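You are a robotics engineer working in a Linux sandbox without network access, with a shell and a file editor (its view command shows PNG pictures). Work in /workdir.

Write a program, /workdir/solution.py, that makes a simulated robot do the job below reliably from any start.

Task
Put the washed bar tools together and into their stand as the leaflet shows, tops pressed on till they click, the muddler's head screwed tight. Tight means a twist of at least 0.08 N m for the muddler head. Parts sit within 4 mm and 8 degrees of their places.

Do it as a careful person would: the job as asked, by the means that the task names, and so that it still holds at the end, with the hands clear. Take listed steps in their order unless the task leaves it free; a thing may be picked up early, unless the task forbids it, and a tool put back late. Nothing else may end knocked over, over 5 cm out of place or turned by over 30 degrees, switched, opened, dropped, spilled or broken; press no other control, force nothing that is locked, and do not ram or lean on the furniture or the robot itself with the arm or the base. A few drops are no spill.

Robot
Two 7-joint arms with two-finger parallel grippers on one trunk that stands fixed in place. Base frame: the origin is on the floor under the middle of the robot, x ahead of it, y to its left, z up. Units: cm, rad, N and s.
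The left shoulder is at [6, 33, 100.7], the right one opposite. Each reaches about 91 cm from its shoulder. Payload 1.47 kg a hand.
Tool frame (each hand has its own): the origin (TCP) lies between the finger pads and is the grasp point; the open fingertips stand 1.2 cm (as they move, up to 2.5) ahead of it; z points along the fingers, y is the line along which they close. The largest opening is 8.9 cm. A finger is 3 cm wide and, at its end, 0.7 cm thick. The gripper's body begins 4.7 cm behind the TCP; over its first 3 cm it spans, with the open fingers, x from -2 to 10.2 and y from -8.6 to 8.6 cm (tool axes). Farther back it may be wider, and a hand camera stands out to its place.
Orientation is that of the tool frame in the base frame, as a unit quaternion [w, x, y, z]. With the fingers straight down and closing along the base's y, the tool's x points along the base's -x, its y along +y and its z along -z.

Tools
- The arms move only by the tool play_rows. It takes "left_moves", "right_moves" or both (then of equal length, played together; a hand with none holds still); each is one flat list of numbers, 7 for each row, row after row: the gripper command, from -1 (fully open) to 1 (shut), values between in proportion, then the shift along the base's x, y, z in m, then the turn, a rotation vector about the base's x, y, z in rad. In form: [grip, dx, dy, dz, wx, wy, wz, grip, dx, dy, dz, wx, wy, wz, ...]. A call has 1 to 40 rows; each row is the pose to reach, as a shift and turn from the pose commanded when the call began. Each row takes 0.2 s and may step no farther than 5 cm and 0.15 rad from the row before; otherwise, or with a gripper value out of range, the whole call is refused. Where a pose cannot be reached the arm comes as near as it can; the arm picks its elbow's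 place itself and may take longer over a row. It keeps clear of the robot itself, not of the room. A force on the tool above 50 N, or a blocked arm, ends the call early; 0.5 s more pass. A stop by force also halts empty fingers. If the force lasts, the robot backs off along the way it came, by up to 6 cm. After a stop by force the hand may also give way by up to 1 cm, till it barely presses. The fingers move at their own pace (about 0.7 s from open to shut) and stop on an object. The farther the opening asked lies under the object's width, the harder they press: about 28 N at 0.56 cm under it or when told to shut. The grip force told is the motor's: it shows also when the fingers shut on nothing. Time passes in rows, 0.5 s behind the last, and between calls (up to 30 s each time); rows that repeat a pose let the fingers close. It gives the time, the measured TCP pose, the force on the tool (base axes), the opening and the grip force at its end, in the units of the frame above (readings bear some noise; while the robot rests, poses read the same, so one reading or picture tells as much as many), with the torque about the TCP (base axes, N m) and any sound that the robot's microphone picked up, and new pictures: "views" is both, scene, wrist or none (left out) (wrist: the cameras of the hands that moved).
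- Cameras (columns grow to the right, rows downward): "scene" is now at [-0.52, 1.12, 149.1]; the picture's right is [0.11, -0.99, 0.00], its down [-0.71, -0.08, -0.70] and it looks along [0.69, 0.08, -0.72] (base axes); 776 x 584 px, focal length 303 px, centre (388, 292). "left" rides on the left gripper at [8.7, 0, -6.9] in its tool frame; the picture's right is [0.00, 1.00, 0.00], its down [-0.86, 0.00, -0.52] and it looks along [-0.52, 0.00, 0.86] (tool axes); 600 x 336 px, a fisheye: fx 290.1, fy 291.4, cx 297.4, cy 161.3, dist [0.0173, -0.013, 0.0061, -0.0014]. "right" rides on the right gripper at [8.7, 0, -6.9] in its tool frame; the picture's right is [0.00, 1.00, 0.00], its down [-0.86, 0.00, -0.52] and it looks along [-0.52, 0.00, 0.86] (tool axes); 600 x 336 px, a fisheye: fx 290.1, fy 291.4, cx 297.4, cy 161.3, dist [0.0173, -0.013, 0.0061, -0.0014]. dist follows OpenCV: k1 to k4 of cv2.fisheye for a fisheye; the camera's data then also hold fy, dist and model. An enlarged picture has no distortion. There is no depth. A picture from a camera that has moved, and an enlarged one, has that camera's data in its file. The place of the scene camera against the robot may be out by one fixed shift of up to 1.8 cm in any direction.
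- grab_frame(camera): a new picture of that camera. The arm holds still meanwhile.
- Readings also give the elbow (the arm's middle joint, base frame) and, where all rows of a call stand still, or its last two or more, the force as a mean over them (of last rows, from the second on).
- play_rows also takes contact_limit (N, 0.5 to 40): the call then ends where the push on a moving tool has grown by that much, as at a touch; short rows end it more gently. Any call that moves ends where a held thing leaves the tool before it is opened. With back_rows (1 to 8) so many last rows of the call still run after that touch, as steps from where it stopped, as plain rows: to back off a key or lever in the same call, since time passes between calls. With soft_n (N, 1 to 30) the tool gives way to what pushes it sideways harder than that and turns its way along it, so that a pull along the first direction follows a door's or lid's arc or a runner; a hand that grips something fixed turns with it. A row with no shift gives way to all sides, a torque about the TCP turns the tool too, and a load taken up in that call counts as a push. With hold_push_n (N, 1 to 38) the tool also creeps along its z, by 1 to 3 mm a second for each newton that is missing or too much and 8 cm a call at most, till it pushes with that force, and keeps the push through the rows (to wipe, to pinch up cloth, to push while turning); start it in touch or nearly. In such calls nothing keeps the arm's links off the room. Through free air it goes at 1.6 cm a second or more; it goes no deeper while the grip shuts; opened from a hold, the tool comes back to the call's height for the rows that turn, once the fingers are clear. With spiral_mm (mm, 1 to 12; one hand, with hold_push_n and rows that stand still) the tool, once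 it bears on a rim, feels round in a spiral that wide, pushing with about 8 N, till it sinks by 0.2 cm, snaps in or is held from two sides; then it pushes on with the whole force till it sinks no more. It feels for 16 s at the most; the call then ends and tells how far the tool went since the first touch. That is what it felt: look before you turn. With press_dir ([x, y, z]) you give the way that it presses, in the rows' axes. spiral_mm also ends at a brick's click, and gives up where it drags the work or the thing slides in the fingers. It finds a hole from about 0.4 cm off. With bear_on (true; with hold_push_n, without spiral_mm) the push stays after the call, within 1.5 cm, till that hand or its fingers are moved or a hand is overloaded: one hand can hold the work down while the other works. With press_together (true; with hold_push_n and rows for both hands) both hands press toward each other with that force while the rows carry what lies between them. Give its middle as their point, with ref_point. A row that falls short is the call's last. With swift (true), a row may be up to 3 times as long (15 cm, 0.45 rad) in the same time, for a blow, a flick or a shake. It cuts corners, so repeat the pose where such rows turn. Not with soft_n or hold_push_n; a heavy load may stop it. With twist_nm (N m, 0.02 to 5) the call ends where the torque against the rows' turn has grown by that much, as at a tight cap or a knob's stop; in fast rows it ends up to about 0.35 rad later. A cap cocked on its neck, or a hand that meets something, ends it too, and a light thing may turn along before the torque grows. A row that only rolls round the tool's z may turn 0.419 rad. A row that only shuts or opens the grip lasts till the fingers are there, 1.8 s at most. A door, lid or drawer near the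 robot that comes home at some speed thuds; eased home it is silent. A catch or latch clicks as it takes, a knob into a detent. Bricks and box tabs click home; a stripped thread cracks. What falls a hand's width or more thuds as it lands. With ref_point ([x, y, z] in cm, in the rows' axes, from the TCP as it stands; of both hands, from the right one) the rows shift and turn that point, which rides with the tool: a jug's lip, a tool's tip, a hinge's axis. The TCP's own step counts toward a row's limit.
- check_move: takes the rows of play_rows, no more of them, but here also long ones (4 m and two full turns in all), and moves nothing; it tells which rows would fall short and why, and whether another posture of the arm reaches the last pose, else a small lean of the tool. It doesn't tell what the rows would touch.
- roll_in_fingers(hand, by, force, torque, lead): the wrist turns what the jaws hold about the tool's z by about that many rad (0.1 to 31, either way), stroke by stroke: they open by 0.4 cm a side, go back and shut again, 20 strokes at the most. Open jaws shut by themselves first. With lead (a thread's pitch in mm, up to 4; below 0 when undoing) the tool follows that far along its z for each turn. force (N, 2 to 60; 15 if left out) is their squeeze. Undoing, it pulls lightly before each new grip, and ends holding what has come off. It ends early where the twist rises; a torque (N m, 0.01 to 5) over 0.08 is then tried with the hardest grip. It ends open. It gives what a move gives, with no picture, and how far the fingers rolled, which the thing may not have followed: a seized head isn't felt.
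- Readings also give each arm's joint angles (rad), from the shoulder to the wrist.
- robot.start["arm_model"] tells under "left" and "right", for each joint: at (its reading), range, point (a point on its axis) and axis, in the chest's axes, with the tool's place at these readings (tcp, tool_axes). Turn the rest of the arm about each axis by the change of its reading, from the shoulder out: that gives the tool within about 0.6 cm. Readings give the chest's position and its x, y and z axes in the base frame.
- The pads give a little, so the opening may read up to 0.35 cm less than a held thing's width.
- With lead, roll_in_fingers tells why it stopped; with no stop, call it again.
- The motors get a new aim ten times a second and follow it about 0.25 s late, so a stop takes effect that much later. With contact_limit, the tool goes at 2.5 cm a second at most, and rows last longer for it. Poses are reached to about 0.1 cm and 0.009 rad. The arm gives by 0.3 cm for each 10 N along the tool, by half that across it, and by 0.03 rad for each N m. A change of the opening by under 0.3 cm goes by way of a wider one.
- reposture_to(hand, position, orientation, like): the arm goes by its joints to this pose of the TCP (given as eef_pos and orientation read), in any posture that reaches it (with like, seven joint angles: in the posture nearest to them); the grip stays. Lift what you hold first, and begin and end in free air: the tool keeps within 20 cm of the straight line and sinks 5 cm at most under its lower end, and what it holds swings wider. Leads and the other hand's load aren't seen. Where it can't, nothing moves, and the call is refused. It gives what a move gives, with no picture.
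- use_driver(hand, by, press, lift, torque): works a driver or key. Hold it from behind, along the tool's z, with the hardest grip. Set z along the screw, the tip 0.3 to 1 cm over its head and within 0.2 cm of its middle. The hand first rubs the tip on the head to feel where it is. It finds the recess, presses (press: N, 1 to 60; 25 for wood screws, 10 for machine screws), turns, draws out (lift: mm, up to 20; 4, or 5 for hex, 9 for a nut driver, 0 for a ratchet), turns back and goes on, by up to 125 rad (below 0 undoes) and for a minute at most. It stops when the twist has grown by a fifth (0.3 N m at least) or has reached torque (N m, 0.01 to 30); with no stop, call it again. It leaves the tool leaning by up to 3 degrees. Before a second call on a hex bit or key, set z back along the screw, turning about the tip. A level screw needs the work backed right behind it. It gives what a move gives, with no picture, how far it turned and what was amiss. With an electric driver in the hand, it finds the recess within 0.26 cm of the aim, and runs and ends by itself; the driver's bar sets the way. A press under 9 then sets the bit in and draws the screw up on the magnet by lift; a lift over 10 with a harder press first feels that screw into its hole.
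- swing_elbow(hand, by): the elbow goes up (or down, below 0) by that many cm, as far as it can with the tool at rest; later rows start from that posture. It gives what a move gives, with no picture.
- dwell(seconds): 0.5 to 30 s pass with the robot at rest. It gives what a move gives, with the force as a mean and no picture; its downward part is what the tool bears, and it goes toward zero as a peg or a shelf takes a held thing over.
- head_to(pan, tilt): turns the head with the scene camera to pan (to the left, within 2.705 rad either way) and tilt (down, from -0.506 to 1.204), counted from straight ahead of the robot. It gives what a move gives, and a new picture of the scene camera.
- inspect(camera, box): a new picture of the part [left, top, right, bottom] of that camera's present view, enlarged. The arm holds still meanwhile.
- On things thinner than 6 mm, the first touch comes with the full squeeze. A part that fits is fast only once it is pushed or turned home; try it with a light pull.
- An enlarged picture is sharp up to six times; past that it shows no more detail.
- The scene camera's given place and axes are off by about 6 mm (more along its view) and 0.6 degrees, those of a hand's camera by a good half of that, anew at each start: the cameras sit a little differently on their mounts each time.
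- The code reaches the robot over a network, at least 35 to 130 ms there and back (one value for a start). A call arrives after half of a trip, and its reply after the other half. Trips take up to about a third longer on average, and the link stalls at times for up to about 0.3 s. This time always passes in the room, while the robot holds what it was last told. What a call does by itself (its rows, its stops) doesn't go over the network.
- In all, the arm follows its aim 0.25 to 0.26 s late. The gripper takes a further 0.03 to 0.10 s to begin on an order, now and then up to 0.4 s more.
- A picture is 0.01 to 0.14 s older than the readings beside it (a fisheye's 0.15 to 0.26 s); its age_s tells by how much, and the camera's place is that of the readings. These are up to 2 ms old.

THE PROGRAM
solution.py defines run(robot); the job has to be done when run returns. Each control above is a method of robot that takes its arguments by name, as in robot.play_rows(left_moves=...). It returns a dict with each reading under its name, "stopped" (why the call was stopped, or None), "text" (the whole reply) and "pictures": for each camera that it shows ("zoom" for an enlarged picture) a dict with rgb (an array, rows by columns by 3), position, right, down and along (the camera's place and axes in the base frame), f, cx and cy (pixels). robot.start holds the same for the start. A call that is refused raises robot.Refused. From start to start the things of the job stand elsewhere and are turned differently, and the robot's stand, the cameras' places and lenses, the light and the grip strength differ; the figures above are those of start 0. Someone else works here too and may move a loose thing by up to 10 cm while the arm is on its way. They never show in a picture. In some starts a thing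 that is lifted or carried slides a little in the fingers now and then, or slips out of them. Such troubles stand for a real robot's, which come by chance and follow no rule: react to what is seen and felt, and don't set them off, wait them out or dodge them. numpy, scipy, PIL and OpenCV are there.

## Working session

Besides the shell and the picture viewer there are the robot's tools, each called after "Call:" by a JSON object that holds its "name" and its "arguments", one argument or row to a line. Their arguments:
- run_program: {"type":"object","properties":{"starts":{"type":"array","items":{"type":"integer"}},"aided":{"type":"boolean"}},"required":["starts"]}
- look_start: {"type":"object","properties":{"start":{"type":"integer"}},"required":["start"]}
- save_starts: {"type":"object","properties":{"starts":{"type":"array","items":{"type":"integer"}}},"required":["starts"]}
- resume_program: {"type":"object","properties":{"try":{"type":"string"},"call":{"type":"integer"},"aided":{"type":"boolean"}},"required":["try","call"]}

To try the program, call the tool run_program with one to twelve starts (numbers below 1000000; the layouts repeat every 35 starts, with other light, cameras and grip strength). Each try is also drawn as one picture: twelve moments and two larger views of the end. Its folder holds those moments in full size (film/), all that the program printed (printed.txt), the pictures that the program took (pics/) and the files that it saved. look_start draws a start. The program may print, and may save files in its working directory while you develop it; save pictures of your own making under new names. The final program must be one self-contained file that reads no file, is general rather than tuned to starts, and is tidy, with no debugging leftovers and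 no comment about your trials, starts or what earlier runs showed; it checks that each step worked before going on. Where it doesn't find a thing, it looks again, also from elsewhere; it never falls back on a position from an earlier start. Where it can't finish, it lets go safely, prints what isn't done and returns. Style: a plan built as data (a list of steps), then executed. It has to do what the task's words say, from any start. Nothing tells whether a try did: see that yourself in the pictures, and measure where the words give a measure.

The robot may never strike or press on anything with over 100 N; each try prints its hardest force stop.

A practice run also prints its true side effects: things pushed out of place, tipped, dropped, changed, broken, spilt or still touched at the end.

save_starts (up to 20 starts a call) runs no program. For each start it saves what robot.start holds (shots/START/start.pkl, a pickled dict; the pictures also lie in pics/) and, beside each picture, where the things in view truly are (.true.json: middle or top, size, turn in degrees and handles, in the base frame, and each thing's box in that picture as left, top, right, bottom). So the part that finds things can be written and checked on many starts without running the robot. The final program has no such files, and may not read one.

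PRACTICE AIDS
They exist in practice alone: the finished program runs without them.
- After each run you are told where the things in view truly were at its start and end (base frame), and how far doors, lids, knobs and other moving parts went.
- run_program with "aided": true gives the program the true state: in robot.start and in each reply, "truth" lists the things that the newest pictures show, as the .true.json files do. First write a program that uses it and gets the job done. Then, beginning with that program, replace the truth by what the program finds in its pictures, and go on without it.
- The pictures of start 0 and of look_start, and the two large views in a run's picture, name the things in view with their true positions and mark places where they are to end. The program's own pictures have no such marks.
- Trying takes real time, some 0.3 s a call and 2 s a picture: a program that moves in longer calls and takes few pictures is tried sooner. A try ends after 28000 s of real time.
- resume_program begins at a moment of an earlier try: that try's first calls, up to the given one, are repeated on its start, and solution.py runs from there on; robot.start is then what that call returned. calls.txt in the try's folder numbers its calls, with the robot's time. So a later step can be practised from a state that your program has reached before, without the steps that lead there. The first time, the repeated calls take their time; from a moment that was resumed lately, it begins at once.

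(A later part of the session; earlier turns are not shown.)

```bash
cd /workdir; cat dev/src/p3*.py dev/src/p4*.py
```

```text
# --------------------------------------------------------------------------
# The shapes of the things
# --------------------------------------------------------------------------

COUNTER = 80.0
HOLE_DEPTH = 3.2


def circle(radius, step):
    """Unit vectors round the z axis, about step apart at this radius."""
    a = np.linspace(0, 2 * np.pi, int(2 * np.pi * radius / step) + 6, endpoint=False)
    return np.c_[np.cos(a), np.sin(a), np.zeros_like(a)]


# Bounds on log(red / green), log(blue / green) and log(brightness / the picture's median).
COLOURS = {
    'brass': ((0.1, 0.7), (-2.6, -0.6), (-1.6, 9)), 'yellow': ((0.05, 0.45), (-9, -1.25), (-1, 9)),
    'wood': ((0.28, 0.75), (-1.4, -0.5), (-1.5, 0.5)), 'dark wood': ((0.2, 0.9), (-1.1, -0.12), (-9, -0.25)),
    'red glass': ((0.28, 2.0), (-1.3, 0.0), (-9, 0.3)), 'red': ((0.65, 9), (-0.7, 0.2), (-1.2, 9)),
    'cream': ((-0.05, 0.35), (-0.75, 0.05), (-1, 9)), 'white': ((-0.08, 0.25), (-0.55, 0.1), (-0.6, 9)),
    'steel': ((-0.12, 0.24), (-0.55, 0.12), (-1.3, 9)), 'green': ((-9, 0.05), (-9, -0.45), (-9, 9)),
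    'black': ((-0.3, 0.4), (-0.6, 0.3), (-9, -0.8)),
}


class Turned:
    """A turned part: its profile (height, radius) from the foot up, the corners (by number) or other circles
    that show all round, its colours as (from height, to height, name), and a blade on its end if it has one.
    """

    def __init__(self, profile, rings=(), colours=(), blade=None):
        self.z, self.r = np.array([(profile[0][0], 0), *profile, (profile[-1][0], 0)], float).T
        self.z += 1e-5 * np.arange(len(self.z))
        self.rings, self.colours, self.blade = rings, colours, blade
        self.normals = unit(np.c_[np.diff(self.z), -np.diff(self.r)])
        self.skin, self.skin_normals = self._surface(0.45 if self.r.max() < 4 else 0.9)
        self.length, self.radius = self.skin[:, 2].max(), max(self.r.max(), self.skin[:, 1].max())
        self.centre, self.bound = self.length / 2 * UP, np.hypot(self.length / 2, self.radius)

    def radius_at(self, z):
        return np.interp(z, self.z[1:-1], self.r[1:-1], left=0, right=0)

    def depth(self, points):
        """How far each point lies inside."""
        return self.radius_at(points[:, 2]) - norm(points[:, :2])

    def _surface(self, step):
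        points, normals = [self.z[-1] * UP[None]], [UP[None]]
        for z0, z1, r0, r1, (out, up) in zip(self.z, self.z[1:], self.r, self.r[1:], self.normals):
            for t in np.linspace(0, 1, int(np.hypot(z1 - z0, r1 - r0) / step) + 1, endpoint=False):
                r = r0 + t * (r1 - r0)
                c = circle(r, step)
                points.append(r * c + (z0 + t * (z1 - z0)) * UP)
                normals.append(out * c + up * UP)
        if self.blade:
            points.append(self.blade.outward(self.blade.disc.skin))
            normals.append(unit(self.blade.disc.skin_normals @ self.blade.axes.T))
        return np.vstack(points), np.vstack(normals)

    def patches(self, eye):
        """For each band of colour, some points on it that face the eye."""
        facing = self.skin[(unit(eye - self.skin) * self.skin_normals).sum(1) > 0.35]
        for low, high, colour in self.colours:
            points = facing[(facing[:, 2] > low) & (facing[:, 2] < high)]
            yield colour, points[np.linspace(0, len(points) - 1, min(len(points), 24)).astype(int)]

    def edges(self, eye, step):
        """Points on the edges that show from the eye, and the edges' directions."""
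        points, tangents = [], []
        reach, facing = np.hypot(eye[0], eye[1]) + 1e-9, np.arctan2(eye[1], eye[0])
        for z0, z1, r0, r1, (out, up) in zip(self.z, self.z[1:], self.r, self.r[1:], self.normals):
            cosine = (r0 - up * (eye[2] - z0) / out) / reach if out > 0.01 else 2
            if abs(cosine) < 1:
                n = int(np.hypot(z1 - z0, r1 - r0) / step) + 1
                t = (np.arange(n)[:, None] + 0.5) / n
                for a in (facing + np.arccos(cosine), facing - np.arccos(cosine)):
                    c = np.array([np.cos(a), np.sin(a), 0])
                    a0, a1 = r0 * c + z0 * UP, r1 * c + z1 * UP
                    points.append(a0 + t * (a1 - a0))
                    tangents.append(np.tile(unit(a1 - a0), (n, 1)))
        corners = list(zip(self.z[1:-1], self.r[1:-1]))
        for i, (z, r) in enumerate(corners + [ring for ring in self.rings if isinstance(ring, tuple)]):
            c = circle(r, step)
            if i < len(corners) and i not in self.rings:
                front = [out * (c @ eye - r) + up * (eye[2] - z) > 0 for out, up in self.normals[i:i + 2]]
                c = c[front[0] != front[1]]
            points.append(r * c + z * UP)
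            tangents.append(np.c_[-c[:, 1], c[:, 0], c[:, 2]])
        points, tangents = np.vstack(points), np.vstack(tangents)
        shown = ~self.hides(points, eye, -0.04)
        points, tangents = points[shown], tangents[shown]
        if self.blade:
            rim, along = self.blade.disc.edges(self.blade.inward(eye), step)
            points, tangents = np.vstack([points, self.blade.outward(rim)]), np.vstack([tangents, along @ self.blade.axes.T])
        return points, tangents

    def hides(self, points, eye, margin=0.0):
        """Which points have this part between them and the eye."""
        way = unit(eye - points) + 1e-9
        t = (self.z[1:-1] - points[:, 2:]) / way[:, 2:]
        crossings = points[:, None, :2] + t[..., None] * way[:, None, :2]
        hidden = ((t > 0.1) & (norm(crossings) < self.r[1:-1] + margin)).any(1)
        t = -(points[:, :2] * way[:, :2]).sum(1) / (way[:, :2] ** 2).sum(1)
        nearest = points + np.maximum(t, 0.2)[:, None] * way
        radius = self.radius_at(nearest[:, 2])
        hidden |= (radius > 0) & (norm(nearest[:, :2]) < radius + margin)
        if self.blade:
            hidden |= self.blade.disc.hides(self.blade.inward(points), self.blade.inward(eye), margin)
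        return hidden


class Blade:
    """A disc or lens, narrowed by a factor, that faces along a part's x with its middle at a height."""

    def __init__(self, disc, narrowing, height):
        self.disc = disc
        self.axes = np.array([[0, 0, 1], [narrowing, 0, 0], [0, 1, 0]], float)
        self.origin = np.array([-disc.length / 2, 0, height])

    def outward(self, points):
        return points @ self.axes.T + self.origin

    def inward(self, points):
        return (points - self.origin) @ np.linalg.inv(self.axes).T


def lens(half_thickness, radius):
    return Turned([(half_thickness * (np.sin(a) - np.sin(-1.35)), radius * np.cos(a))
                   for a in np.linspace(-1.35, 1.35, 9)])


Hole = namedtuple('Hole', 'x y radius')


class Block:
    """A block with holes in its top; the origin lies in the top, x points away from the robot."""

    def __init__(self, low, high, height, holes):
        self.low, self.high, self.height = np.array(low), np.array(high), height
        self.holes = {name: Hole(*hole) for name, hole in holes.items()}
        self.solid = Boxes([box([*low, -height], [*high, 0])])
        self.skin = self.solid.skin
        self.centre, self.bound = self.solid.centres[0], norm(self.solid.halves[0])

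    def seat(self, name, depth):
        """The point that lies this deep in the hole of this name."""
        hole = self.holes[name]
        return np.array([hole.x, hole.y, -depth])

    def depth(self, points):
        """How far each point lies inside."""
        off_holes = [np.maximum(norm(points[:, :2] - [hole.x, hole.y]) - hole.radius, -HOLE_DEPTH - points[:, 2])
                     for hole in self.holes.values()]
        return np.min([-self.solid.distance(points), *off_holes], 0)

    def patches(self, eye):
        return ()

    def edges(self, eye, step):
        points, tangents = [], []
        for hole in self.holes.values():
            c = circle(hole.radius, step)
            points.append(hole.radius * c + [hole.x, hole.y, 0])
            tangents.append(np.c_[-c[:, 1], c[:, 0], c[:, 2]])
        (x0, y0), (x1, y1) = self.low, self.high
        corners = np.array([[x0, y0, 0], [x1, y0, 0], [x1, y1, 0], [x0, y1, 0]])
        for a, b in zip(corners, np.roll(corners, 1, 0)):
            t = np.linspace(0.02, 0.98, int(norm(b - a) / step / 2))[:, None]
            points.append(a + t * (b - a))
            tangents.append(np.tile(unit(b - a), (len(t), 1)))
        return np.vstack(points), np.vstack(tangents)

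    def hides(self, points, eye, margin=0.0):
        return self.solid.hides(points, eye, -0.03)


SYRUP = [(0, 2.5), (10.7, 2.5), (13.3, 1.25), (15.3, 1.25)]
SHAPES = {
    'stand': Block((-8.2, -14.6), (7.8, 11.0), height=4.0, holes={
        'body': (3.4, 7.2, 2.6), 'julep': (6, 0, 0.66), 'stirrer 1': (6, -6.8, 0.5), 'stirrer 2': (6, -12.2, 0.5),
        'bottle': (0, 0, 2.0), 'handle': (0, -6.4, 1.2), 'reamer': (0, -12.2, 0.95),
        'large thimble': (-5.2, 8.2, 1.8), 'small thimble': (-5.8, 3.0, 1.4), 'pick 1': (-6.2, -2.0, 0.265),
        'pick 2': (-6.2, -5.6, 0.265), 'pick 3': (-6.2, -9.2, 0.265), 'pick 4': (-6.2, -12.8, 0.265)}),
    'rack': Block((-23.7, -5.5), (1.75, 5.5), height=3.8, holes={
        'julep': (0, 0, 0.66), 'stirrer 1': (-6.05, 3.5, 0.5), 'stirrer 2': (-6.05, -3.5, 0.5),
        'pick 1': (-16.9, 3.5, 0.265), 'pick 2': (-16.9, -3.5, 0.265), 'pick 3': (-11.5, 3.5, 0.265),
        'pick 4': (-11.5, -3.5, 0.265), 'pourer': (-22.0, 3.5, 0.68), 'spare': (-22.0, -3.5, 0.9)}),
    'body': Turned([(0, 2.25), (9.8, 2.85)], [1], [(1, 9.5, 'brass')]),
    'top': Turned([(0, 2.55), (0.85, 2.6), (0.9, 2.85), (1.5, 2.85), (2.3, 2.65), (3.0, 2.3), (3.7, 1.27), (5.0, 1.27),
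                   (5.1, 1.17)], [8], [(1, 5.2, 'brass')]),
    'cap': Turned([(0, 1.6), (2.0, 1.6), (2.1, 1.5)], [2], [(0.3, 2.2, 'brass')]),
    'bottle': Turned([(0, 1.9), (5.7, 1.9), (6.8, 1.6), (7.6, 1.05), (9.6, 1.05)], [1, 4, (3.3, 1.9), (9.6, 0.72)],
                     [(0.3, 3.1, 'red glass'), (3.5, 5.5, 'cream'), (5.9, 9.5, 'red glass')]),
    'pourer': Turned([(0.2, 0.35), (0.7, 0.55), (1.6, 0.58), (1.6, 1.02), (2.6, 1.02), (2.6, 0.38), (4.9, 0.2)], [4, 6],
                     [(1.7, 5, 'steel')]),
    'handle': Turned([(0, 1.1), (12.4, 1.1), (12.4, 0.39), (13.8, 0.39)], [1, 3], [(0.5, 12, 'dark wood')]),
    'head': Turned([(0, 1.35), (2.4, 1.35), (2.55, 1.2)], [1], [(0.3, 2.7, 'white')]),
    'reamer': Turned([(0, 0.83), (8, 0.83), (8, 1.62), (9.2, 1.62), (11.3, 1.05), (12.6, 0.2)], [],
                     [(0.5, 7.5, 'wood'), (8.2, 12.4, 'yellow')]),
    'large thimble': Turned([(0, 1.7), (6.6, 1.7)], [1], [(0.5, 6.5, 'steel')]),
    'small thimble': Turned([(0, 1.3), (5.4, 1.3)], [1], [(0.5, 5.3, 'steel')]),
    'pick': Turned([(0, 0.08), (0.5, 0.16), (7.7, 0.16), (7.7, 0.58), (8.5, 0.58), (9, 0.25)], [4, 5], [(7.9, 9.1, 'red')]),
    'stirrer': Turned([(0, 0.33), (0.2, 0.4), (4.1, 0.4), (4.5, 0.28), (15.2, 0.28)], [], [(0.5, 18.5, 'brass')],
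                      Blade(lens(0.3, 1.8), 0.6, 16.9)),
    'julep': Turned([(0, 0.4), (0.3, 0.57), (8.5, 0.57), (9, 0.4)], [], [(0.5, 8.5, 'black')],
                    Blade(Turned([(0, 2.5), (0.2, 2.5)], [0, 1]), 1, 11.5)),
    'red syrup': Turned(SYRUP, [(5.3, 2.5), (9.1, 2.5)], [(0.3, 4.5, 'red glass'), (9.5, 12.5, 'red glass')]),
    'green syrup': Turned(SYRUP, [(5.3, 2.5), (9.1, 2.5)], [(0.3, 4.5, 'green'), (9.5, 12.5, 'green')]),
    'carafe': Turned([(0, 5.15), (3, 5.45), (11.1, 3.55), (11.1, 5.1), (11.6, 5.1), (11.6, 1.95), (18.75, 5.7)],
                     [4, 6], [(12, 18.7, 'cream')]),
    'kettle': Turned([(0, 8.8), (2, 8.8), (2, 8.1), (21.3, 5.9), (23.8, 2)], [1, 3], [(0.2, 1.9, 'black')]),
    'cup': Turned([(0, 3), (2.5, 4.7), (6.45, 5.5)], [2]),
}


class Thing:
    """A named thing and where it is believed to be (None while that is unknown)."""

    def __init__(self, name, pose=None):
        self.name, self.pose, self.last_seen = name, pose, None
        self.kind = name.rstrip(' 1234')
        self.shape = SHAPES[self.kind]

    @property
    def middle(self):
        return self.pose.apply(self.shape.centre)

    def cloud(self):
        return self.pose.apply(self.shape.skin)

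    def lose(self):
        self.last_seen, self.pose = self.middle, None

# --------------------------------------------------------------------------
# Pictures, and fitting shapes to them
# --------------------------------------------------------------------------

Match = namedtuple('Match', 'view points normals targets')
Fit = namedtuple('Fit', 'pose score')


def nudge(x):
    """The small motion of six numbers: a shift and a rotation vector."""
    return Pose(x[:3], turn(x[3:]))


def sample(image, uv):
    flat = uv.reshape(-1, 2).astype(np.float32)
    rows = -(-len(flat) // 1000) or 1
    grid = np.resize(flat, (rows, 1000, 2)) if len(flat) else np.zeros((1, 1000, 2), np.float32)
    values = cv2.remap(image, grid, None, cv2.INTER_LINEAR, borderMode=cv2.BORDER_REPLICATE)
    return values.reshape(rows * 1000, -1)[:len(flat)].reshape(*uv.shape[:-1], -1 if len(flat) else 3)


class Camera:
    """A camera, and the correction to its stated place."""

    def __init__(self, name, doubt):
        self.name = name
        self.doubt = np.array([doubt] * 3 + [0.012] * 3)
        self.mount = Pose()


class View:
    """A picture, where it was taken from, and the robot's parts that may stand in it, as (pose, boxes, margin)."""

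    def __init__(self, picture, camera, limbs):
        self.camera, self.limbs = camera, limbs
        u, _, vt = np.linalg.svd(np.column_stack([picture['right'], picture['down'], picture['along']]))
        self.stated = Pose(picture['position'], u @ vt)
        self.f = np.array([picture['f'], picture.get('fy', picture['f'])])
        self.centre = np.array([picture['cx'], picture['cy']]) - 0.5
        self.fisheye = picture['dist'] if picture.get('model') == 'fisheye' else None
        self.size = np.array(picture['rgb'].shape[1::-1])
        self.rgb = np.asarray(picture['rgb'], np.float32)
        self.image = cv2.GaussianBlur(np.sqrt(self.rgb / self.rgb.mean() + 0.02), (0, 0), 0.8)
        self.correction = Pose()
        self._grain, self._tint = {}, {}

    @property
    def pose(self):
        return self.stated @ self.camera.mount @ self.correction

    def project(self, points, pose=None):
        q = (pose or self.pose).local(points)
        if self.fisheye is None:
            return self.centre + self.f * q[..., :2] / np.maximum(q[..., 2:], 1e-3)
        r = norm(q[..., :2]) + 1e-9
        a = np.arctan2(r, q[..., 2])
        bent = a * np.polyval([*self.fisheye[::-1], 1], a * a)
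        return self.centre + self.f * q[..., :2] * (bent / r)[..., None]

    def inside(self, uv, border=2):
        return ((uv > border) & (uv < self.size - 1 - border)).all(-1)

    def pixel_size(self, point):
        return norm(point - self.pose.p) / self.f[0]

    def clear(self, points, others):
        """Which points lie in the picture with no limb or other thing in front of them."""
        eye = self.pose.p
        shown = self.inside(self.project(points))
        for pose, boxes, margin in self.limbs:
            if shown.any():
                shown[shown] = ~boxes.hides(pose.local(points[shown]), pose.local(eye), margin)
        if not shown.any():
            return shown
        middle = points[shown].mean(0)
        way, spread = unit(middle - eye), norm(points[shown] - middle).max()
        for other in others:
            if shown.any() and norm(np.cross(other.middle - eye, way)) < other.shape.bound + spread:
                shown[shown] = ~other.shape.hides(other.pose.local(points[shown]), other.pose.local(eye), 0.05)
        return shown

    def grain(self, blur):
        """The way edges run at each pixel, as a vector of twice their angle; short where they are faint."""
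        if blur not in self._grain:
            gx, gy = (cv2.Sobel(self.image, cv2.CV_32F, *d, scale=1 / 8) for d in ((1, 0), (0, 1)))
            xx, yy, xy = (cv2.GaussianBlur(a.sum(2), (0, 0), blur) for a in (gx * gx, gy * gy, gx * gy))
            self._grain[blur] = np.dstack([xx - yy, 2 * xy]) / (xx + yy + 0.02 ** 2)[..., None]
        return self._grain[blur]

    def tint(self, colour):
        """Where the picture has this colour."""
        if colour not in self._tint:
            logs = np.log(cv2.GaussianBlur(self.rgb, (0, 0), 0.8) + 4)
            red, green, blue = logs.transpose(2, 0, 1)
            values = (red - green, blue - green, logs.max(2) - np.log(np.median(self.rgb[::4, ::4]) + 4))
            within = [(value > low) & (value < high) for value, (low, high) in zip(values, COLOURS[colour])]
            self._tint[colour] = np.all(within, 0).astype(np.float32)
        return self._tint[colour]

    def colour_votes(self, shape, pose, others=(), shifts=np.zeros((1, 3))):
        """For each shift of the pose, which of the shape's points in view have the colour they should."""
        votes = [np.zeros((len(shifts), 0))]
        for colour, local in shape.patches(pose.local(self.pose.p)):
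            points = pose.apply(local)
            points = points[self.clear(points, others)]
            if len(points):
                votes.append(sample(self.tint(colour), self.project(points + shifts[:, None]))[..., 0])
        return np.hstack(votes)

    def outline(self, shape, pose, others=(), spacing=3.0):
        """Points on a shape's edges that show here (shape's frame), their pixels and normals."""
        step = max(spacing * self.pixel_size(pose.p), 0.05)
        local, tangents = shape.edges(pose.local(self.pose.p), step)
        points = pose.apply(local)
        uv = self.project(points)
        along = self.project(points + step * tangents @ pose.R.T) - uv
        keep = self.clear(points, others) & (norm(along) > 0.2 * spacing)
        return local[keep], uv[keep], unit(along[keep])[:, ::-1] * [1, -1]

    def support(self, shape, pose, others=(), blur=0.6):
        """How well each point of a shape's outline is borne out, from -1 to 1."""
        _, uv, normals = self.outline(shape, pose, others)
        return (sample(self.grain(blur), uv)[:, :2] * doubled(normals)).sum(1)

    def match(self, shape, pose, reach, others=()):
        """Pair the points of a shape's outline with edges in the picture within reach (cm)."""
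        local, uv, normals = self.outline(shape, pose, others)
        width = max(reach / self.pixel_size(pose.p), 1.5)
        offsets = np.arange(-np.ceil(width) - 1, np.ceil(width) + 1.1, 0.5)
        across = uv[:, None] + offsets[:, None] * normals[:, None]
        sideways = (normals[:, ::-1] * [1, -1])[:, None]
        colours = sum(sample(self.image, across + s * sideways) for s in (-1.2, 0, 1.2)) / 3
        slope = norm(np.gradient(colours, 0.5, axis=1))
        before, here, after = slope[:, :-2], slope[:, 1:-1], slope[:, 2:]
        merit = here / (here + 0.04) * np.exp(-0.7 * (offsets[1:-1] / width) ** 2)
        merit *= (here >= before) & (here >= after) & (here > 0.012)
        at = (np.arange(len(uv)), merit.argmax(1))
        fine = (before[at] - after[at]) / (before[at] + after[at] - 2 * here[at] - 1e-9) / 4
        targets = (uv * normals).sum(1) + offsets[1:-1][at[1]] + fine
        found = merit[at] > 0
        return Match(self, local[found], normals[found], targets[found])


def doubled(normals):
    x, y = normals.T
    return np.c_[x * x - y * y, 2 * x * y]


def misfit(match, pose, camera_pose=None):
    uv = match.view.project(pose.apply(match.points), camera_pose)
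    return (uv * match.normals).sum(1) - match.targets


def settle(residuals, x, doubt):
    """Robust least squares (pixels); doubt is each unknown's prior spread about 0, and 0 fixes it."""
    x, free = x.copy(), np.flatnonzero(doubt)
    r = residuals(x)
    if len(r) < 8:
        return x
    J = np.column_stack([(residuals(x + 1e-4 * np.eye(len(x))[i]) - r) / 1e-4 for i in free])
    step, stiffness = np.zeros(len(free)), (3.0 / doubt[free]) ** 2
    for _ in range(6):
        e = r + J @ step
        weights = 1 / (1 + (e / max(1.5 * np.median(np.abs(e)), 0.4)) ** 2) ** 1.5
        step = -np.linalg.solve((J.T * weights) @ J + np.diag(stiffness), (J.T * weights) @ r + stiffness * x[free])
    x[free] += step
    return x


def colour_factor(votes):
    return np.minimum(1, 0.2 + 1.2 * (votes.sum(1) + 2) / (votes.shape[1] + 3))


def likeness(shape, pose, views, others=()):
    """How well the views bear out a shape's edges, up to 1; few points in view count for little.

    Colours count only on the counter, as shiny parts take on the colour of the wood or fingers round them.
    """
    values = [view.support(shape, pose, others) for view in views]
    weights = np.array([len(v) / (len(v) + 30) for v in values])
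    edges = sum(w * v.mean() for w, v in zip(weights, values) if len(v)) / max(weights.sum(), 0.5)
    if pose.apply(shape.skin)[:, 2].min() > COUNTER + 0.3:
        return edges
    return edges * colour_factor(np.hstack([view.colour_votes(shape, pose, others) for view in views]))[0]


def fit(shape, pose, views, doubt, reaches=(0.4, 0.25, 0.12, 0.06), others=(), frame=None):
    """Move a shape till its edges lie on those in the views.

    doubt gives the freedom along and about (rad) the axes of frame, by default the base's at the shape's foot.
    """
    frame = frame or Pose(pose.p)
    rest, x, doubt = frame.inverse() @ pose, np.zeros(6), np.array(doubt, float)
    for reach in reaches:
        matches = [view.match(shape, frame @ nudge(x) @ rest, reach, others) for view in views]
        x = settle(lambda v: np.concatenate([misfit(m, frame @ nudge(v) @ rest) for m in matches]), x, doubt)
    pose = frame @ nudge(x) @ rest
    return Fit(pose, likeness(shape, pose, views, others))


def register(view, block, others):
    """Turn a view by a hair so that the block shows where it is known to be."""
    x, doubt = np.zeros(6), np.array([0, 0, 0, 0.004, 0.004, 0])
    for reach in (0.2, 0.1):
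        match, uncorrected = view.match(block.shape, block.pose, reach, others), view.stated @ view.camera.mount
        x = settle(lambda v: misfit(match, block.pose, uncorrected @ nudge(v)), x, doubt)
        view.correction = nudge(x)


def scan(view, shape, pose, shifts, others=(), blur=1.5, spacing=5.0):
    """The support for a shape at pose plus each of the shifts, which should be small against its distance."""
    local, _, normals = view.outline(shape, pose, others, spacing)
    if len(local) < 10:
        return np.zeros(len(shifts))
    uv = view.project(pose.apply(local) + shifts[:, None])
    votes = (sample(view.grain(blur), uv) * doubled(normals)).sum(2) * view.inside(uv)
    return votes.sum(1) / (len(local) + 8) * colour_factor(view.colour_votes(shape, pose, others, shifts))


def square(half, step):
    """Level shifts that fill a square."""
    a = np.arange(-half + step / 2, half, step)
    return np.array([(x, y, 0) for x in a for y in a])


def proposals(shape, poses, half, views, others, count):
    """The most likely places of a shape, each within half of one of the poses."""
    found = []
    for view in views:
        for pose in poses:
            middle = pose.apply(shape.centre)
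            if view.inside(view.project(middle), -20):
                size = view.pixel_size(middle)
                step = max(0.3, 2 * size)
                shifts = square(half, step)
                scores = scan(view, shape, pose, shifts, others, blur=round(min(step / size / 2, 3)), spacing=6)
                found.append((scores.max(), pose + shifts[scores.argmax()]))
    best = []
    for score, pose in sorted(found, key=lambda f: -f[0]):
        if len(best) < count and all(norm(pose.p - b.p) > 0.6 or pose.axis @ b.axis < 0.9 for b in best):
            best.append(pose)
    return best


def calibrate(things, views, reaches, others=()):
    """Find together where the blocks stand and how the cameras sit on their mounts."""
    cameras = list({view.camera.name: view.camera for view in views}.values())
    starts = [thing.pose for thing in things] + [camera.mount for camera in cameras]
    doubt = np.concatenate([[2, 2, 0, 0, 0, 0.1]] * len(things) + [camera.doubt for camera in cameras])

    def put(x):
        poses = [start @ nudge(part) for start, part in zip(starts, x.reshape(-1, 6))]
        for thing, pose in zip(things, poses):
            thing.pose = pose
        for camera, pose in zip(cameras, poses[len(things):]):
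            camera.mount = pose

    def residuals(x):
        put(x)
        return np.concatenate([misfit(match, thing.pose) for thing, match in matches])

    x = np.zeros(len(doubt))
    for reach in reaches:
        matches = []
        for thing, view in itertools.product(things, views):
            pose = thing.pose
            if reach > 0.3:
                shifts = square(reach, 0.1)
                pose = pose + shifts[scan(view, thing.shape, pose, shifts, others, spacing=8).argmax()]
            matches.append((thing, view.match(thing.shape, pose, min(reach, 0.25), others)))
        x = settle(residuals, x, doubt)
        put(x)
```

```bash
cd /workdir; cat dev/src/p5*.py
```

```text
# --------------------------------------------------------------------------
# Keeping track of where things are
# --------------------------------------------------------------------------

LOOSE = ('body', 'top', 'cap', 'bottle', 'handle', 'head', 'reamer', 'large thimble', 'small thimble')
RACKED = ('stirrer 1', 'stirrer 2', 'julep', 'pourer', 'pick 1', 'pick 2', 'pick 3', 'pick 4')
# Other things that may stand near, with the corners of the part of the counter to search, from the stand.
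LEFT, BACK, RIGHT = ((-22, 20), (20, 55)), ((10, -30), (36, 35)), ((-22, -68), (22, -38))
BYSTANDERS = {'red syrup': LEFT, 'green syrup': LEFT, 'carafe': BACK, 'kettle': BACK, 'cup 1': RIGHT, 'cup 2': RIGHT}
# Parts that go on other parts: the host, the height of the part's foot on it, and how deep the two overlap.
MOUNTS = {'top': ('body', 8.9, 0.9), 'cap': ('top', 3.7, 1.45), 'pourer': ('bottle', 8.0, 1.6),
          'head': ('handle', 12.9, 0.9)}
WORK_AREA = (np.array([-22.0, -44.0]), np.array([22.0, 44.0]))
LIKELY, DOUBTFUL = 0.5, 0.33


class Goal(namedtuple('Goal', 'base point depth')):
    """Where a part's foot is to rest: a point of its base (None for the counter), that deep under the rim."""

    @property
    def pose(self):
        if not self.base:
            return Pose(self.point)
        return Pose(self.base.pose.apply(self.point), about_z(self.base.pose.yaw))

    @property
    def host(self):
        return self.base if self.base and isinstance(self.base.shape, Turned) else None


class Eyes:
    """The three cameras."""

    def __init__(self, link, hands):
        self.link, self.hands = link, {hand.name: hand for hand in hands}
        self.cameras = {'scene': Camera('scene', 1.5), **{name: Camera(name, 0.4) for name in self.hands}}
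        self.plain = {name: self._view(name, picture) for name, picture in link.readings['pictures'].items()}
        self.on_tool = {name: hand.pose.inverse() @ self.plain[name].stated for name, hand in self.hands.items()}

    def _view(self, name, picture):
        limbs = [(hand.pose, gripper(hand.gap), 0.03 if hand.name == name else 0.3) for hand in self.hands.values()]
        limbs += [(Pose(), hand.arm.limbs(hand.joints), 1.0) for hand in self.hands.values() if hand.name != name]
        return View(picture, self.cameras[name], limbs)

    def turn_head(self, pan, tilt):
        self.plain['scene'] = self._view('scene', self.link.call('head_to', pan=pan, tilt=tilt)['pictures']['scene'])
        return self.plain['scene']

    def steady(self):
        self.link.call('dwell', seconds=0.5)

    def whole(self, name):
        return self._view(name, self.link.call('grab_frame', camera=name)['pictures'][name])

    def part(self, name, frame):
        reply = self.link.call('inspect', camera=name, box=[int(x) for x in frame])
        return self._view(name, reply['pictures']['zoom'])

    def zoom(self, name, points):
        """An enlarged picture that takes in the points."""
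        plain = self.plain[name]
        place = self.hands[name].pose @ self.on_tool[name] if name in self.hands else plain.stated
        uv = np.clip(plain.project(points, place @ plain.camera.mount), 0, plain.size)
        size = np.clip(np.ptp(uv, axis=0) + 10, 120, plain.size)
        corner = np.clip((uv.min(0) + uv.max(0) - size) / 2, 0, plain.size - size)
        return self.part(name, (*corner, *(corner + size)))

    def aim_at(self, hand, point, heading, pitch, height):
        """The tool pose at this height from which the hand's camera sees the point above the fingers."""
        camera = Pose(R=attitude(heading, pitch)) @ self.on_tool[hand.name]
        ray = camera.R @ [0, -0.15, 1]
        return Pose(point + ray * (height + camera.p[2] - point[2]) / ray[2] - camera.p, attitude(heading, pitch))


def corners(low, high):
    return np.array(list(itertools.product(*zip(low, high))), float)


def around(point, reach):
    return point + corners([-reach] * 3, [reach] * 3)


def lattice(low, high, step):
    """The middles of level square tiles that cover a rectangle."""
    counts = np.maximum(1, np.ceil((high - low) / step))
    xs, ys = ((a + b) / 2 + step * (np.arange(n) - (n - 1) / 2) for a, b, n in zip(low, high, counts))
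    return [np.array([x, y]) for x in xs for y in ys]


class World:
    """All things, and how they are found and followed in the pictures."""

    def __init__(self, hands):
        self.hands = hands
        self.things = {name: Thing(name) for name in ('stand', 'rack', *LOOSE, *RACKED, *BYSTANDERS)}
        self.stand, self.rack = self['stand'], self['rack']

    def __getitem__(self, name):
        return self.things[name]

    def known(self, *but):
        return [thing for thing in self.things.values() if thing.pose and thing not in but]

    def missing(self):
        """The things of the job that are not found, and any other that was seen before and has gone."""
        return [thing for thing in self.things.values()
                if not thing.pose and (thing.name not in BYSTANDERS or thing.last_seen is not None)]

    def area(self, margin=0.0):
        return self.stand.pose.p[:2] + WORK_AREA[0] - margin, self.stand.pose.p[:2] + WORK_AREA[1] + margin

    def goal(self, thing):
        """Where a part is to end."""
        if thing.name in MOUNTS:
            host, height, depth = MOUNTS[thing.name]
            return Goal(self[host], height * UP, depth)
        return Goal(self.stand, self.stand.shape.seat(thing.name, HOLE_DEPTH), HOLE_DEPTH)

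    def rack_seat(self, thing):
        depth = MOUNTS[thing.name][2] if thing.name in MOUNTS else HOLE_DEPTH
        return Goal(self.rack, self.rack.shape.seat(thing.name, depth), depth)

    def homes(self, thing):
        """The seats in which a part may be found."""
        goals = [self.goal(thing)] if thing.name in LOOSE + RACKED else []
        goals += [self.rack_seat(thing)] if thing.name in RACKED else []
        return [goal for goal in goals if goal.base.pose]

    def in_place(self, thing):
        goal = self.goal(thing)
        if not (thing.pose and goal.base.pose) or (goal.host and not self.in_place(goal.host)):
            return False
        off = thing.pose.p - goal.pose.p
        return (norm(level(off)) < 0.35 and -0.7 < off[2] < 0.35 and thing.pose.tilt < 7
                and (not thing.shape.blade or abs(wrapped(thing.pose.yaw - goal.pose.yaw, 180)) < 7))

    def sunk(self, thing):
        """How far a thing must rise to come out of whatever it stands in."""
        foot = thing.pose.p
        rims = [other.cloud()[:, 2].max() for other in self.known(thing)
                if other.pose.p[2] < foot[2] + HOLE_DEPTH + 1 and (
                    other.shape.solid.distance(other.pose.local(foot[None]))[0] < 0 if isinstance(other.shape, Block)
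                    else other.pose.p[2] < foot[2] - 1 and norm(level(foot - other.pose.p)) < 1)]
        return max(0, max(rims, default=0) - foot[2])

    def refit(self, thing, views, pose=None, reaches=(0.35, 0.2, 0.1, 0.06)):
        """Fit a thing that rests at about this pose, with the freedom that its support leaves it."""
        pose = pose or thing.pose
        if isinstance(thing.shape, Block):
            doubt = (1, 1, 0, 0, 0, 0.1)
        elif pose.tilt > 12:
            doubt = (1, 1, 0.15, 0.1, 0.1, 0.3)
        elif pose.p[2] < COUNTER + 0.3:
            doubt = (1, 1, 0, 0, 0, 0)
        else:
            doubt = (0.1, 0.1, 0, 0.05, 0.05, 0.3 if thing.shape.blade else 0)
        return fit(thing.shape, pose, views, doubt, reaches, self.known(thing))

    def follow_block(self, block, view):
        """Refit a block in a close view; what stands in it goes along."""
        held = [hand.load for hand in self.hands]
        riders = [thing for thing in self.known(block, *held) if thing.pose.p[2] > COUNTER + 0.3
                  and block.shape.solid.distance(block.pose.local(thing.pose.at_height(COUNTER + 1).p[None]))[0] < 0]
        found = fit(block.shape, block.pose, [view], (0.2, 0.2, 0, 0, 0, 0.01), (0.3, 0.15, 0.06), self.known(block))
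        if found.score > LIKELY:
            change = found.pose @ block.pose.inverse()
            for thing in (block, *riders):
                thing.pose = change @ thing.pose

    def refit_load(self, hand, views):
        """Find how the load sits in the fingers, where it may have slid or swung."""
        thing, tool = hand.load, hand.pose
        pose = tool @ hand.hold
        pinch = pose.apply(pose.local(tool.apply([0, 0, 1.5]))[2] * UP)
        across = unit(np.cross(tool.R[:, 1], pose.axis))
        frame = Pose(pinch, np.column_stack([across, np.cross(pose.axis, across), pose.axis]))
        doubt = (0.5, 0.1, 0.5, 0.03, 0.2, 0.4 if thing.shape.blade else 0)

        def attempt(slide, swing):
            start = frame @ Pose(slide * UP, about_y(swing)) @ frame.inverse() @ pose
            return fit(thing.shape, start, views, doubt, (0.3, 0.15, 0.08, 0.05), self.known(thing), frame)

        best = attempt(0, 0)
        for enough, slides, swings in ((0.7, (0, -0.4), (0, -5, 5)), (LIKELY, (0.4, 0, -0.5, -1), fan(6, 4))):
            if best.score < enough:
                best = max([best, *(attempt(*start) for start in itertools.product(slides, swings))],
                           key=lambda f: f.score)
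        if best.score < DOUBTFUL:
            raise Trouble(f'the {thing.name} does not show in the fingers')
        hand.hold, thing.pose = tool.inverse() @ best.pose, best.pose

    def shows(self, thing, view):
        """Whether enough of a thing is in view to tell if it is there."""
        others = self.known(thing)
        blocks = [other for other in others if isinstance(other.shape, Block)]
        edges = thing.pose.apply(thing.shape.edges(thing.pose.local(view.pose.p), 0.4)[0])
        above_holes = np.all([block.shape.solid.distance(block.pose.local(edges)) > 0 for block in blocks], 0)
        seen = view.clear(edges[above_holes], others)
        return len(seen) and seen.mean() > 0.55 and len(view.outline(thing.shape, thing.pose, others)[0]) > 25

    def check(self, views):
        """Follow the things that should show in the views; raises Trouble if any has gone."""
        held, gone = [hand.load for hand in self.hands], []
        for thing in self.known(*held):
            telling = [view for view in views if self.shows(thing, view)]
            if telling and max(likeness(thing.shape, thing.pose, [v], self.known(thing)) for v in telling) < DOUBTFUL:
                best = max((self.refit(thing, [view]) for view in telling), key=lambda f: f.score)
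                if best.score < DOUBTFUL:
                    gone.append(thing)
                elif best.score > LIKELY:
                    thing.pose = best.pose
        for thing in gone:
            thing.lose()
        if gone:
            raise Trouble('no longer in place: ' + ', '.join(thing.name for thing in gone))

    def collides(self, thing, pose):
        cloud = pose.apply(thing.shape.skin)
        return any((other.shape.depth(other.pose.local(cloud)) > 0.3).mean() > 0.03
                   or norm(pose.apply(thing.shape.centre) - other.middle) < 1.5 for other in self.known(thing))

    def assign(self, guesses, views):
        """Give things their places, surest first. guesses is a list of (thing, pose)."""
        fits = [(thing, self.refit(thing, views, pose, (0.4, 0.2, 0.1))) for thing, pose in guesses]
        for thing, found in sorted(fits, key=lambda f: -f[1].score):
            enough = DOUBTFUL if thing.name in BYSTANDERS and thing.last_seen is None else LIKELY
            if not thing.pose and found.score > enough and not self.collides(thing, found.pose):
                thing.pose = found.pose

    def standing_guesses(self, thing, views, low, high):
        """Where within a rectangle a thing may stand on the counter, as judged from each view."""
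        guesses = []
        for view in views:
            close = view.camera.name != 'scene'
            tile = 4 if close else max(7, 2 * thing.shape.radius)
            poses = [Pose([*xy, COUNTER]) for xy in lattice(low, high, tile)
                     if not close or norm(xy - view.pose.p[:2]) < 15]
            guesses += proposals(thing.shape, poses, tile / 2, [view], self.known(), 1 if close else 2)
        return [(thing, pose) for pose in guesses]

    def find_block(self, thing, views, low, high):
        poses = [Pose([*xy, COUNTER + thing.shape.height], about_z(yaw))
                 for xy in lattice(low, high, 10) for yaw in range(-15, 16, 3)]
        fits = [self.refit(thing, views, pose, (0.8, 0.4, 0.2))
                for pose in proposals(thing.shape, poses, 5, views, self.known(), 3)]
        best = max(fits, key=lambda f: f.score, default=None)
        if best and best.score > 0.4:
            thing.pose = best.pose
```

```bash
cd /workdir; cat dev/src/p6*.py
```

```text
# --------------------------------------------------------------------------
# Planning grips and paths that touch nothing else
# --------------------------------------------------------------------------

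# For each kind: heights of the fingers' lowest corner over its foot, and leans of the tool, best first.
GRIPS = {
    'body': ((6.5, 7.6), (30, 20, 40)), 'top': ((3.85,), (25, 15, 35)), 'cap': ((0.5,), (25, 15, 35)),
    'bottle': ((7.7,), (30, 20, 40)), 'pourer': ((1.85,), (20, 28, 12, 36)), 'handle': ((9, 10.4), (30, 20, 40)),
    'head': ((0.7,), (22, 30, 14, 38)), 'reamer': ((7.3,), (30, 20, 40)), 'large thimble': ((4, 4.8), (30, 20, 40)),
    'small thimble': ((3.6,), (30, 20, 40)), 'pick': ((6.7, 5.9), (33, 25, 40, 17)),
    'stirrer': ((9.4, 8), (33, 25, 40)), 'julep': ((3.8,), (46, 54, 60)),
}
# Boxes in the stand's frame that are taken to be full of other things.
BEYOND_WORK_AREA = Boxes([box([-23, 44, -5], [40, 99, 4]), box([-23, -99, -5], [40, -46, 4]),
                          box([17, -99, -5], [40, -39, 32]), box([31, -99, -5], [60, 99, 60])])
# Heights on the handle and leans of the tool for holding it while its head is screwed on.
HOLDS = ((7.6, 88), (8.4, 88), (6.8, 82))
ROOMY, AMPLE, TIGHT = 1.6, 1.2, 0.45
CRUISE = 97.0
LIFT = 1.6

Grip = namedtuple('Grip', 'tool width')
Way = namedtuple('Way', 'hand tool hover opening posture room merit arc', defaults=[0])
Transfer = namedtuple('Transfer', 'grip pick place')


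def corner_grip(shape, height, pitch):
    """A grip on the part's flanks, as the tool's pose in the part's frame and the width held."""
    R = attitude(0, pitch)
    span = height + np.linspace(0.1, min(4.5, 3 / np.sin(np.radians(pitch))), 20)
    width = round(2 * float(shape.radius_at(span).max()), 2)
    return Grip(Pose([-0.4, 0, height] - R @ [-FINGER_HALF_WIDTH, 0, fingertip(width)], R), width)


def cross_grip(shape, height, pitch, depth):
    """A grip across the part, whose axis passes that deep between the fingers."""
    R = attitude(0, pitch)
    width = round(2 * float(shape.radius_at(height + np.linspace(-1.4, 1.4, 15)).max()), 2)
    return Grip(Pose(height * UP - R @ [0, 0, fingertip(width) - depth], R), width)


def grips(thing):
    """The grips on a thing, best first; for one with a blade, also from several sides."""
    plain = [corner_grip(thing.shape, height, pitch) for height, pitch in itertools.product(*GRIPS[thing.kind])]
    return [Grip(Pose(R=about_z(side)) @ grip.tool, grip.width)
            for grip in plain for side in (fan(6, 11) if thing.shape.blade else [0])]


def spun(pose, degrees):
    return pose @ Pose(R=about_z(degrees))


def lowest(tool, gap):
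    return (gripper(gap).skin @ tool.R[2]).min() + tool.p[2]


def at_cruise(tool, gap):
    """The pose, lifted if need be till the gripper is above all loose things."""
    return tool + max(0, CRUISE - lowest(tool, gap)) * UP


def parked(hand):
    return Pose([38, hand.side * 48, 114], attitude(-hand.side * 10, 30))


def clearance(points, tool, gap, limit=ROOMY):
    """The distance from the gripper to the nearest of the points, up to the limit."""
    shape, (x, y, z) = gripper(gap), tool.R.T @ points.T - (tool.p @ tool.R)[:, None]
    low, high = shape.bounds[0] - limit, shape.bounds[1] + limit
    near = (z > low[2]) & (z < high[2]) & (y > low[1]) & (y < high[1]) & (x > low[0]) & (x < high[0])
    return shape.distance(np.c_[x[near], y[near], z[near]]).min(initial=limit)


class Space:
    """Everything that a hand must keep clear of; the fingers may come close to the host of their part."""

    def __init__(self, world, *ignored, host=None, extra=()):
        things = world.known(*ignored)
        self.stand = world.stand.pose
        self.host = host.cloud() if host else np.zeros((0, 3))
        self.blocks = [thing for thing in things if isinstance(thing.shape, Block)]
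        clouds = [thing.cloud() for thing in things if thing not in self.blocks and thing is not host]
        clouds += [thing.pose.apply(thing.shape.skin + 2 * thing.shape.skin_normals)
                   for thing in things if thing.kind in ('carafe', 'kettle')]
        self.points = np.vstack([*clouds, *extra, np.zeros((1, 3))])
        self.tree = cKDTree(self.points)

    def over_surfaces(self, points):
        """How far each point is from the counter and the blocks."""
        return np.min([points[:, 2] - COUNTER,
                       *(block.shape.solid.distance(block.pose.local(points)) for block in self.blocks)], 0)

    def room(self, tool, gap, limit=ROOMY):
        """The gripper's clearance, up to the limit; the fingertips may all but touch a support."""
        shape = gripper(gap)
        skin = tool.apply(shape.skin)
        low = skin[:, 2] < COUNTER + 7
        surfaces = self.over_surfaces(skin[low])
        surfaces[(shape.skin[low, 2] > -1) & (surfaces > 0.12)] += AMPLE
        beyond = BEYOND_WORK_AREA.distance(self.stand.local(skin[::9])) + TIGHT
        return min(clearance(self.points, tool, gap, limit), surfaces.min(initial=limit), beyond.min())

    def room_for_part(self, shape, pose, limit=ROOMY):
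        return min(self.tree.query(pose.apply(shape.skin[::2]), distance_upper_bound=limit)[0].min(), limit)

    def room_for_arm(self, hand, posture):
        limbs = hand.arm.limbs(posture)
        over_counter = limbs.skin[self.stand.local(limbs.skin)[:, 0] > WORK_AREA[0][0] - 2]
        return min(limbs.distance(self.points[::3]).min(), over_counter[:, 2].min(initial=np.inf) - COUNTER)


class Planner:
    def __init__(self, world):
        self.world = world

    def posture(self, hand, tool):
        """An easy posture for a pose of the tool, or None."""
        seeds = [EASY_POSTURE + [-np.radians(hand.heading_to(tool.p)), 0, 0, 0, 0, 0, roll] for roll in (0, 2, -2)]
        if tool.axis[2] > -0.3:
            seeds = [LEVEL_POSTURE * [hand.side, 1, hand.side, 1, hand.side, 1, hand.side]]
        elif tool.R[2, 0] > 0.15 and tool.axis[0] > 0:
            seeds = seeds[:1]
        for seed in seeds:
            q = hand.arm.solve(tool, seed, 30)
            if q is not None and hand.arm.easy(q):
                return q
        return None

    def way(self, hand, thing, pose, grip, space, lift):
        """The roomiest way for the hand to come to, or leave, a grip on the thing at this pose, or None."""
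        tool = pose @ grip.tool
        room = min(space.room(tool + z * UP, grip.width) for z in np.linspace(0, lift, int(lift / 1.7) + 2))
        posture = self.posture(hand, tool) if room >= TIGHT else None
        if posture is None or space.room_for_arm(hand, posture) < 1:
            return None
        cloud, ahead = np.vstack([pose.apply(thing.shape.skin), space.host]), unit(level(tool.axis))
        back = (cloud @ ahead).min() - (tool.apply([FINGER_HALF_WIDTH, 0, 2.55]) @ ahead) - 1.2
        exits = [UP * (cloud[:, 2].max() + 1.2 - lowest(tool, grip.width))] if tool.axis[2] < -0.3 else []
        if tool.axis @ ahead > 0.3:
            exits += [tool.axis * back / (tool.axis @ ahead), ahead * back]
        strain = 0.12 * (np.abs(posture - EASY_POSTURE)[[2, 4, 6]].sum() + 2 * max(0, 1.1 - posture[3]))
        strain += 0.3 * (abs(posture[5]) < 0.12)
        best = None
        for rank, (shift, slack) in enumerate(itertools.product(exits, (1.8, 1.2))):
            opening, hover, free = min(round(grip.width + slack, 2), FULL_GAP), tool + shift, room
            needed = max(TIGHT, best.merit + strain + 0.05 * rank if best else 0)
            for p in [tool, *polyline([tool, hover, hover + 3 * UP], 1.3)]:
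                if free >= needed:
                    free = min(free, space.room(p, opening)) if clearance(cloud, p, opening, 0.3) >= 0.2 else 0
            if free >= needed and hand.arm.follow(posture, polyline([tool, hover, at_cruise(hover, opening) + UP], 3)):
                best = Way(hand, tool, hover, opening, posture, free, free - 0.05 * rank - strain)
        return best

    def best_way(self, hand, thing, pose, grip, space, lift, heading=None):
        """The best way to a grip, or None; a round part may be taken from any side."""
        poses = [pose]
        if not thing.shape.blade:
            wanted = about_z(hand.heading_to(pose.p) if heading is None else heading) @ [1, 0, -3]
            natural = bearing(wanted @ pose.R) - bearing(grip.tool.axis)
            poses = [spun(pose, natural + by) for by in fan(15, 6)]
        bounds = [space.room(p @ grip.tool, min(round(grip.width + 1.2, 2), FULL_GAP)) for p in poses]
        best = None
        for bound, pose in sorted(zip(bounds, poses), key=lambda pair: -round(pair[0], 1)):
            if bound < TIGHT or (best and best.room > bound - 0.15):
                break
            way = self.way(hand, thing, pose, grip, space, lift)
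            if way and (not best or way.merit > best.merit):
                best = way
        return best

    def transfer(self, thing, goal, ignored=()):
        """The best hand, grip and ways to take a thing and bring it to the goal, or None."""
        space, whole = Space(self.world, thing, *ignored, host=goal.host), Space(self.world, thing, *ignored)
        lift, drop = self.world.sunk(thing) + LIFT, goal.depth + LIFT
        best, best_merit = None, -np.inf
        hands, choice = sorted(self.world.hands, key=lambda h: -h.side * (thing.pose.p[1] + goal.pose.p[1])), grips(thing)
        for (h, hand), (g, grip) in itertools.product(enumerate(hands), enumerate(choice)):
            place = self.best_way(hand, thing, goal.pose, grip, space, drop)
            pick = place and self.best_way(hand, thing, thing.pose, grip, whole, lift)
            if not pick:
                continue
            merit = min(pick.merit, place.merit) + 0.2 * (pick.merit + place.merit) - 0.2 * g / len(choice) - 0.05 * h
            if merit > best_merit and self.route(hand, pick.tool + lift * UP, pick.posture, place.tool + drop * UP,
                                                 grip.width, whole, (thing.shape, grip.tool.inverse()))[0]:
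                best, best_merit = Transfer(grip, pick, place), merit
                if min(pick.room, place.room) >= AMPLE:
                    break
        return best

    def delivery(self, hand, goal, heading):
        """The way to the goal for a load as it really sits in the fingers, and the path to above it."""
        thing, grip, drop = hand.load, Grip(hand.hold.inverse(), hand.gap), goal.depth + LIFT
        space, whole = Space(self.world, thing, host=goal.host), Space(self.world, thing)
        for by in (0, -30, 30):
            way = self.best_way(hand, thing, goal.pose, grip, space, drop, heading + by)
            path = way and self.route(hand, hand.aim, hand.joints, way.tool + drop * UP, grip.width, whole,
                                      (thing.shape, hand.hold))[0]
            if path:
                return way, path
        raise Trouble(f'there is no clear way on with the {thing.name}')

    def free_spots(self, thing, sweep):
        """Places on the counter for a thing, well clear of all else and of the gripper's sweep, nearest first."""
        space, (low, high) = Space(self.world, thing), self.world.area(-4)
        for xy in sorted(lattice(low, high, 2), key=lambda xy: norm(xy - thing.pose.p[:2])):
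            pose = Pose([*xy, COUNTER])
            cloud = pose.apply(thing.shape.skin[::2])
            if (space.room_for_part(thing.shape, pose, 4) >= 4
                    and all(block.shape.solid.distance(block.pose.local(cloud)).min() > 2.5 for block in space.blocks)
                    and all(clearance(cloud, tool, gap, 2.5) >= 2.5 for tool, gap in sweep)):
                yield pose.p

    def way_home(self, hand, start, posture, gap, extra=()):
        """A path for the empty hand up and back to where it can swing freely, and its posture there."""
        space = Space(self.world, extra=extra)
        for end in (parked(hand), Pose([self.world.stand.pose.p[0] - 14, hand.side * 28, 118], start.R)):
            path, last = self.route(hand, start, posture, end, gap, space)
            if path:
                return path, last
        return None, None

    def screwing(self, head, handle, ignored=()):
        """Ways for one hand to hold the handle from the front and for the other to turn the head, or None."""
        best, best_merit = None, -np.inf
        space = Space(self.world, handle, head, *ignored)
        for holder, turner in itertools.permutations(self.world.hands):
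            holds = [self.way(holder, handle, spun(handle.pose, heading - handle.pose.yaw),
                              cross_grip(handle.shape, height, pitch, 1.2), space, 0)
                     for (height, pitch), heading in itertools.product(HOLDS, fan(8, 4))]
            for hold in sorted(filter(None, holds), key=lambda way: -round(way.room, 1))[:6]:
                stroke = self.stroke(turner, head, handle, hold)
                merit = stroke and min(hold.room, stroke.room) + stroke.arc / 100
                if stroke and merit > best_merit:
                    best, best_merit = (hold, stroke), merit
                if best_merit > AMPLE + 0.7:
                    return best
        return best

    def stroke(self, hand, head, handle, hold):
        """The longest clockwise turn of the head that keeps clear of the holding hand, or None."""
        holder = hold.tool.apply(gripper(hold.opening).skin)
        space, best, best_merit = Space(self.world, head, host=handle, extra=[holder]), None, 0
        for grip in grips(head):
            start = None
            for heading in range(80, -81, -10):
                pose = spun(head.pose, heading - head.pose.yaw)
                tool = pose @ grip.tool
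                free = min(space.room(tool + z * UP, grip.width + 1.2) for z in (0, -0.6))
                postures = start and free > 0.8 and hand.arm.follow(posture, [tool])
                if postures and angle < 90:
                    posture, angle, room = postures[-1], angle + 10, min(room, free)
                    if angle >= 40 and angle + 40 * room > best_merit:
                        best, best_merit = start._replace(room=room, arc=angle), angle + 40 * room
                else:
                    start = free > 0.8 and self.way(hand, head, pose, grip, space, 0)
                    posture, angle, room = start and start.posture, 0, free
        return best

    def route(self, hand, start, posture, goal, gap, space, load=None):
        """The corners of a clear path that the arm can follow, and its last posture.

        A load, given as its shape and its pose in the tool frame, is kept low.
        """
        def clear(tool):
            if not load:
                return space.room(tool, gap, 3) > 2.5
            shape, part = load[0], tool @ load[1]
            return (space.room_for_part(shape, part) > 1.3 and space.over_surfaces(part.apply(shape.skin)).min() > 1.3
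                    and space.room(tool, gap) > 1.5)

        floor = min(start.p[2], goal.p[2])
        if not load:
            floor = min(CRUISE + max(pose.p[2] - lowest(pose, gap) for pose in (start, goal)), 112)
        for height, pull in itertools.product(np.arange(floor, 122, 1.0), (0, 7, 14)):
            a, b = (pose.at_height(max(height, pose.p[2])) for pose in (start, goal))
            middle = line(a, b, norm(b.p - a.p) / 1.99 + 1e-6, 9)[0] + [-pull, 0, 0]
            if pull and load and middle.p[0] < self.world.area()[0][0] + 6:
                continue
            across = [a, middle, b] if pull else [a, b]
            if all(clear(tool) for tool in [a, b, *polyline(across, 1.5)]):
                postures = hand.arm.follow(posture, polyline([start, *across, goal], 2.5))
                if postures and min(space.room_for_arm(hand, q) for q in postures[::3]) > 1:
                    return [*across, goal], postures[-1]
        return None, None
```

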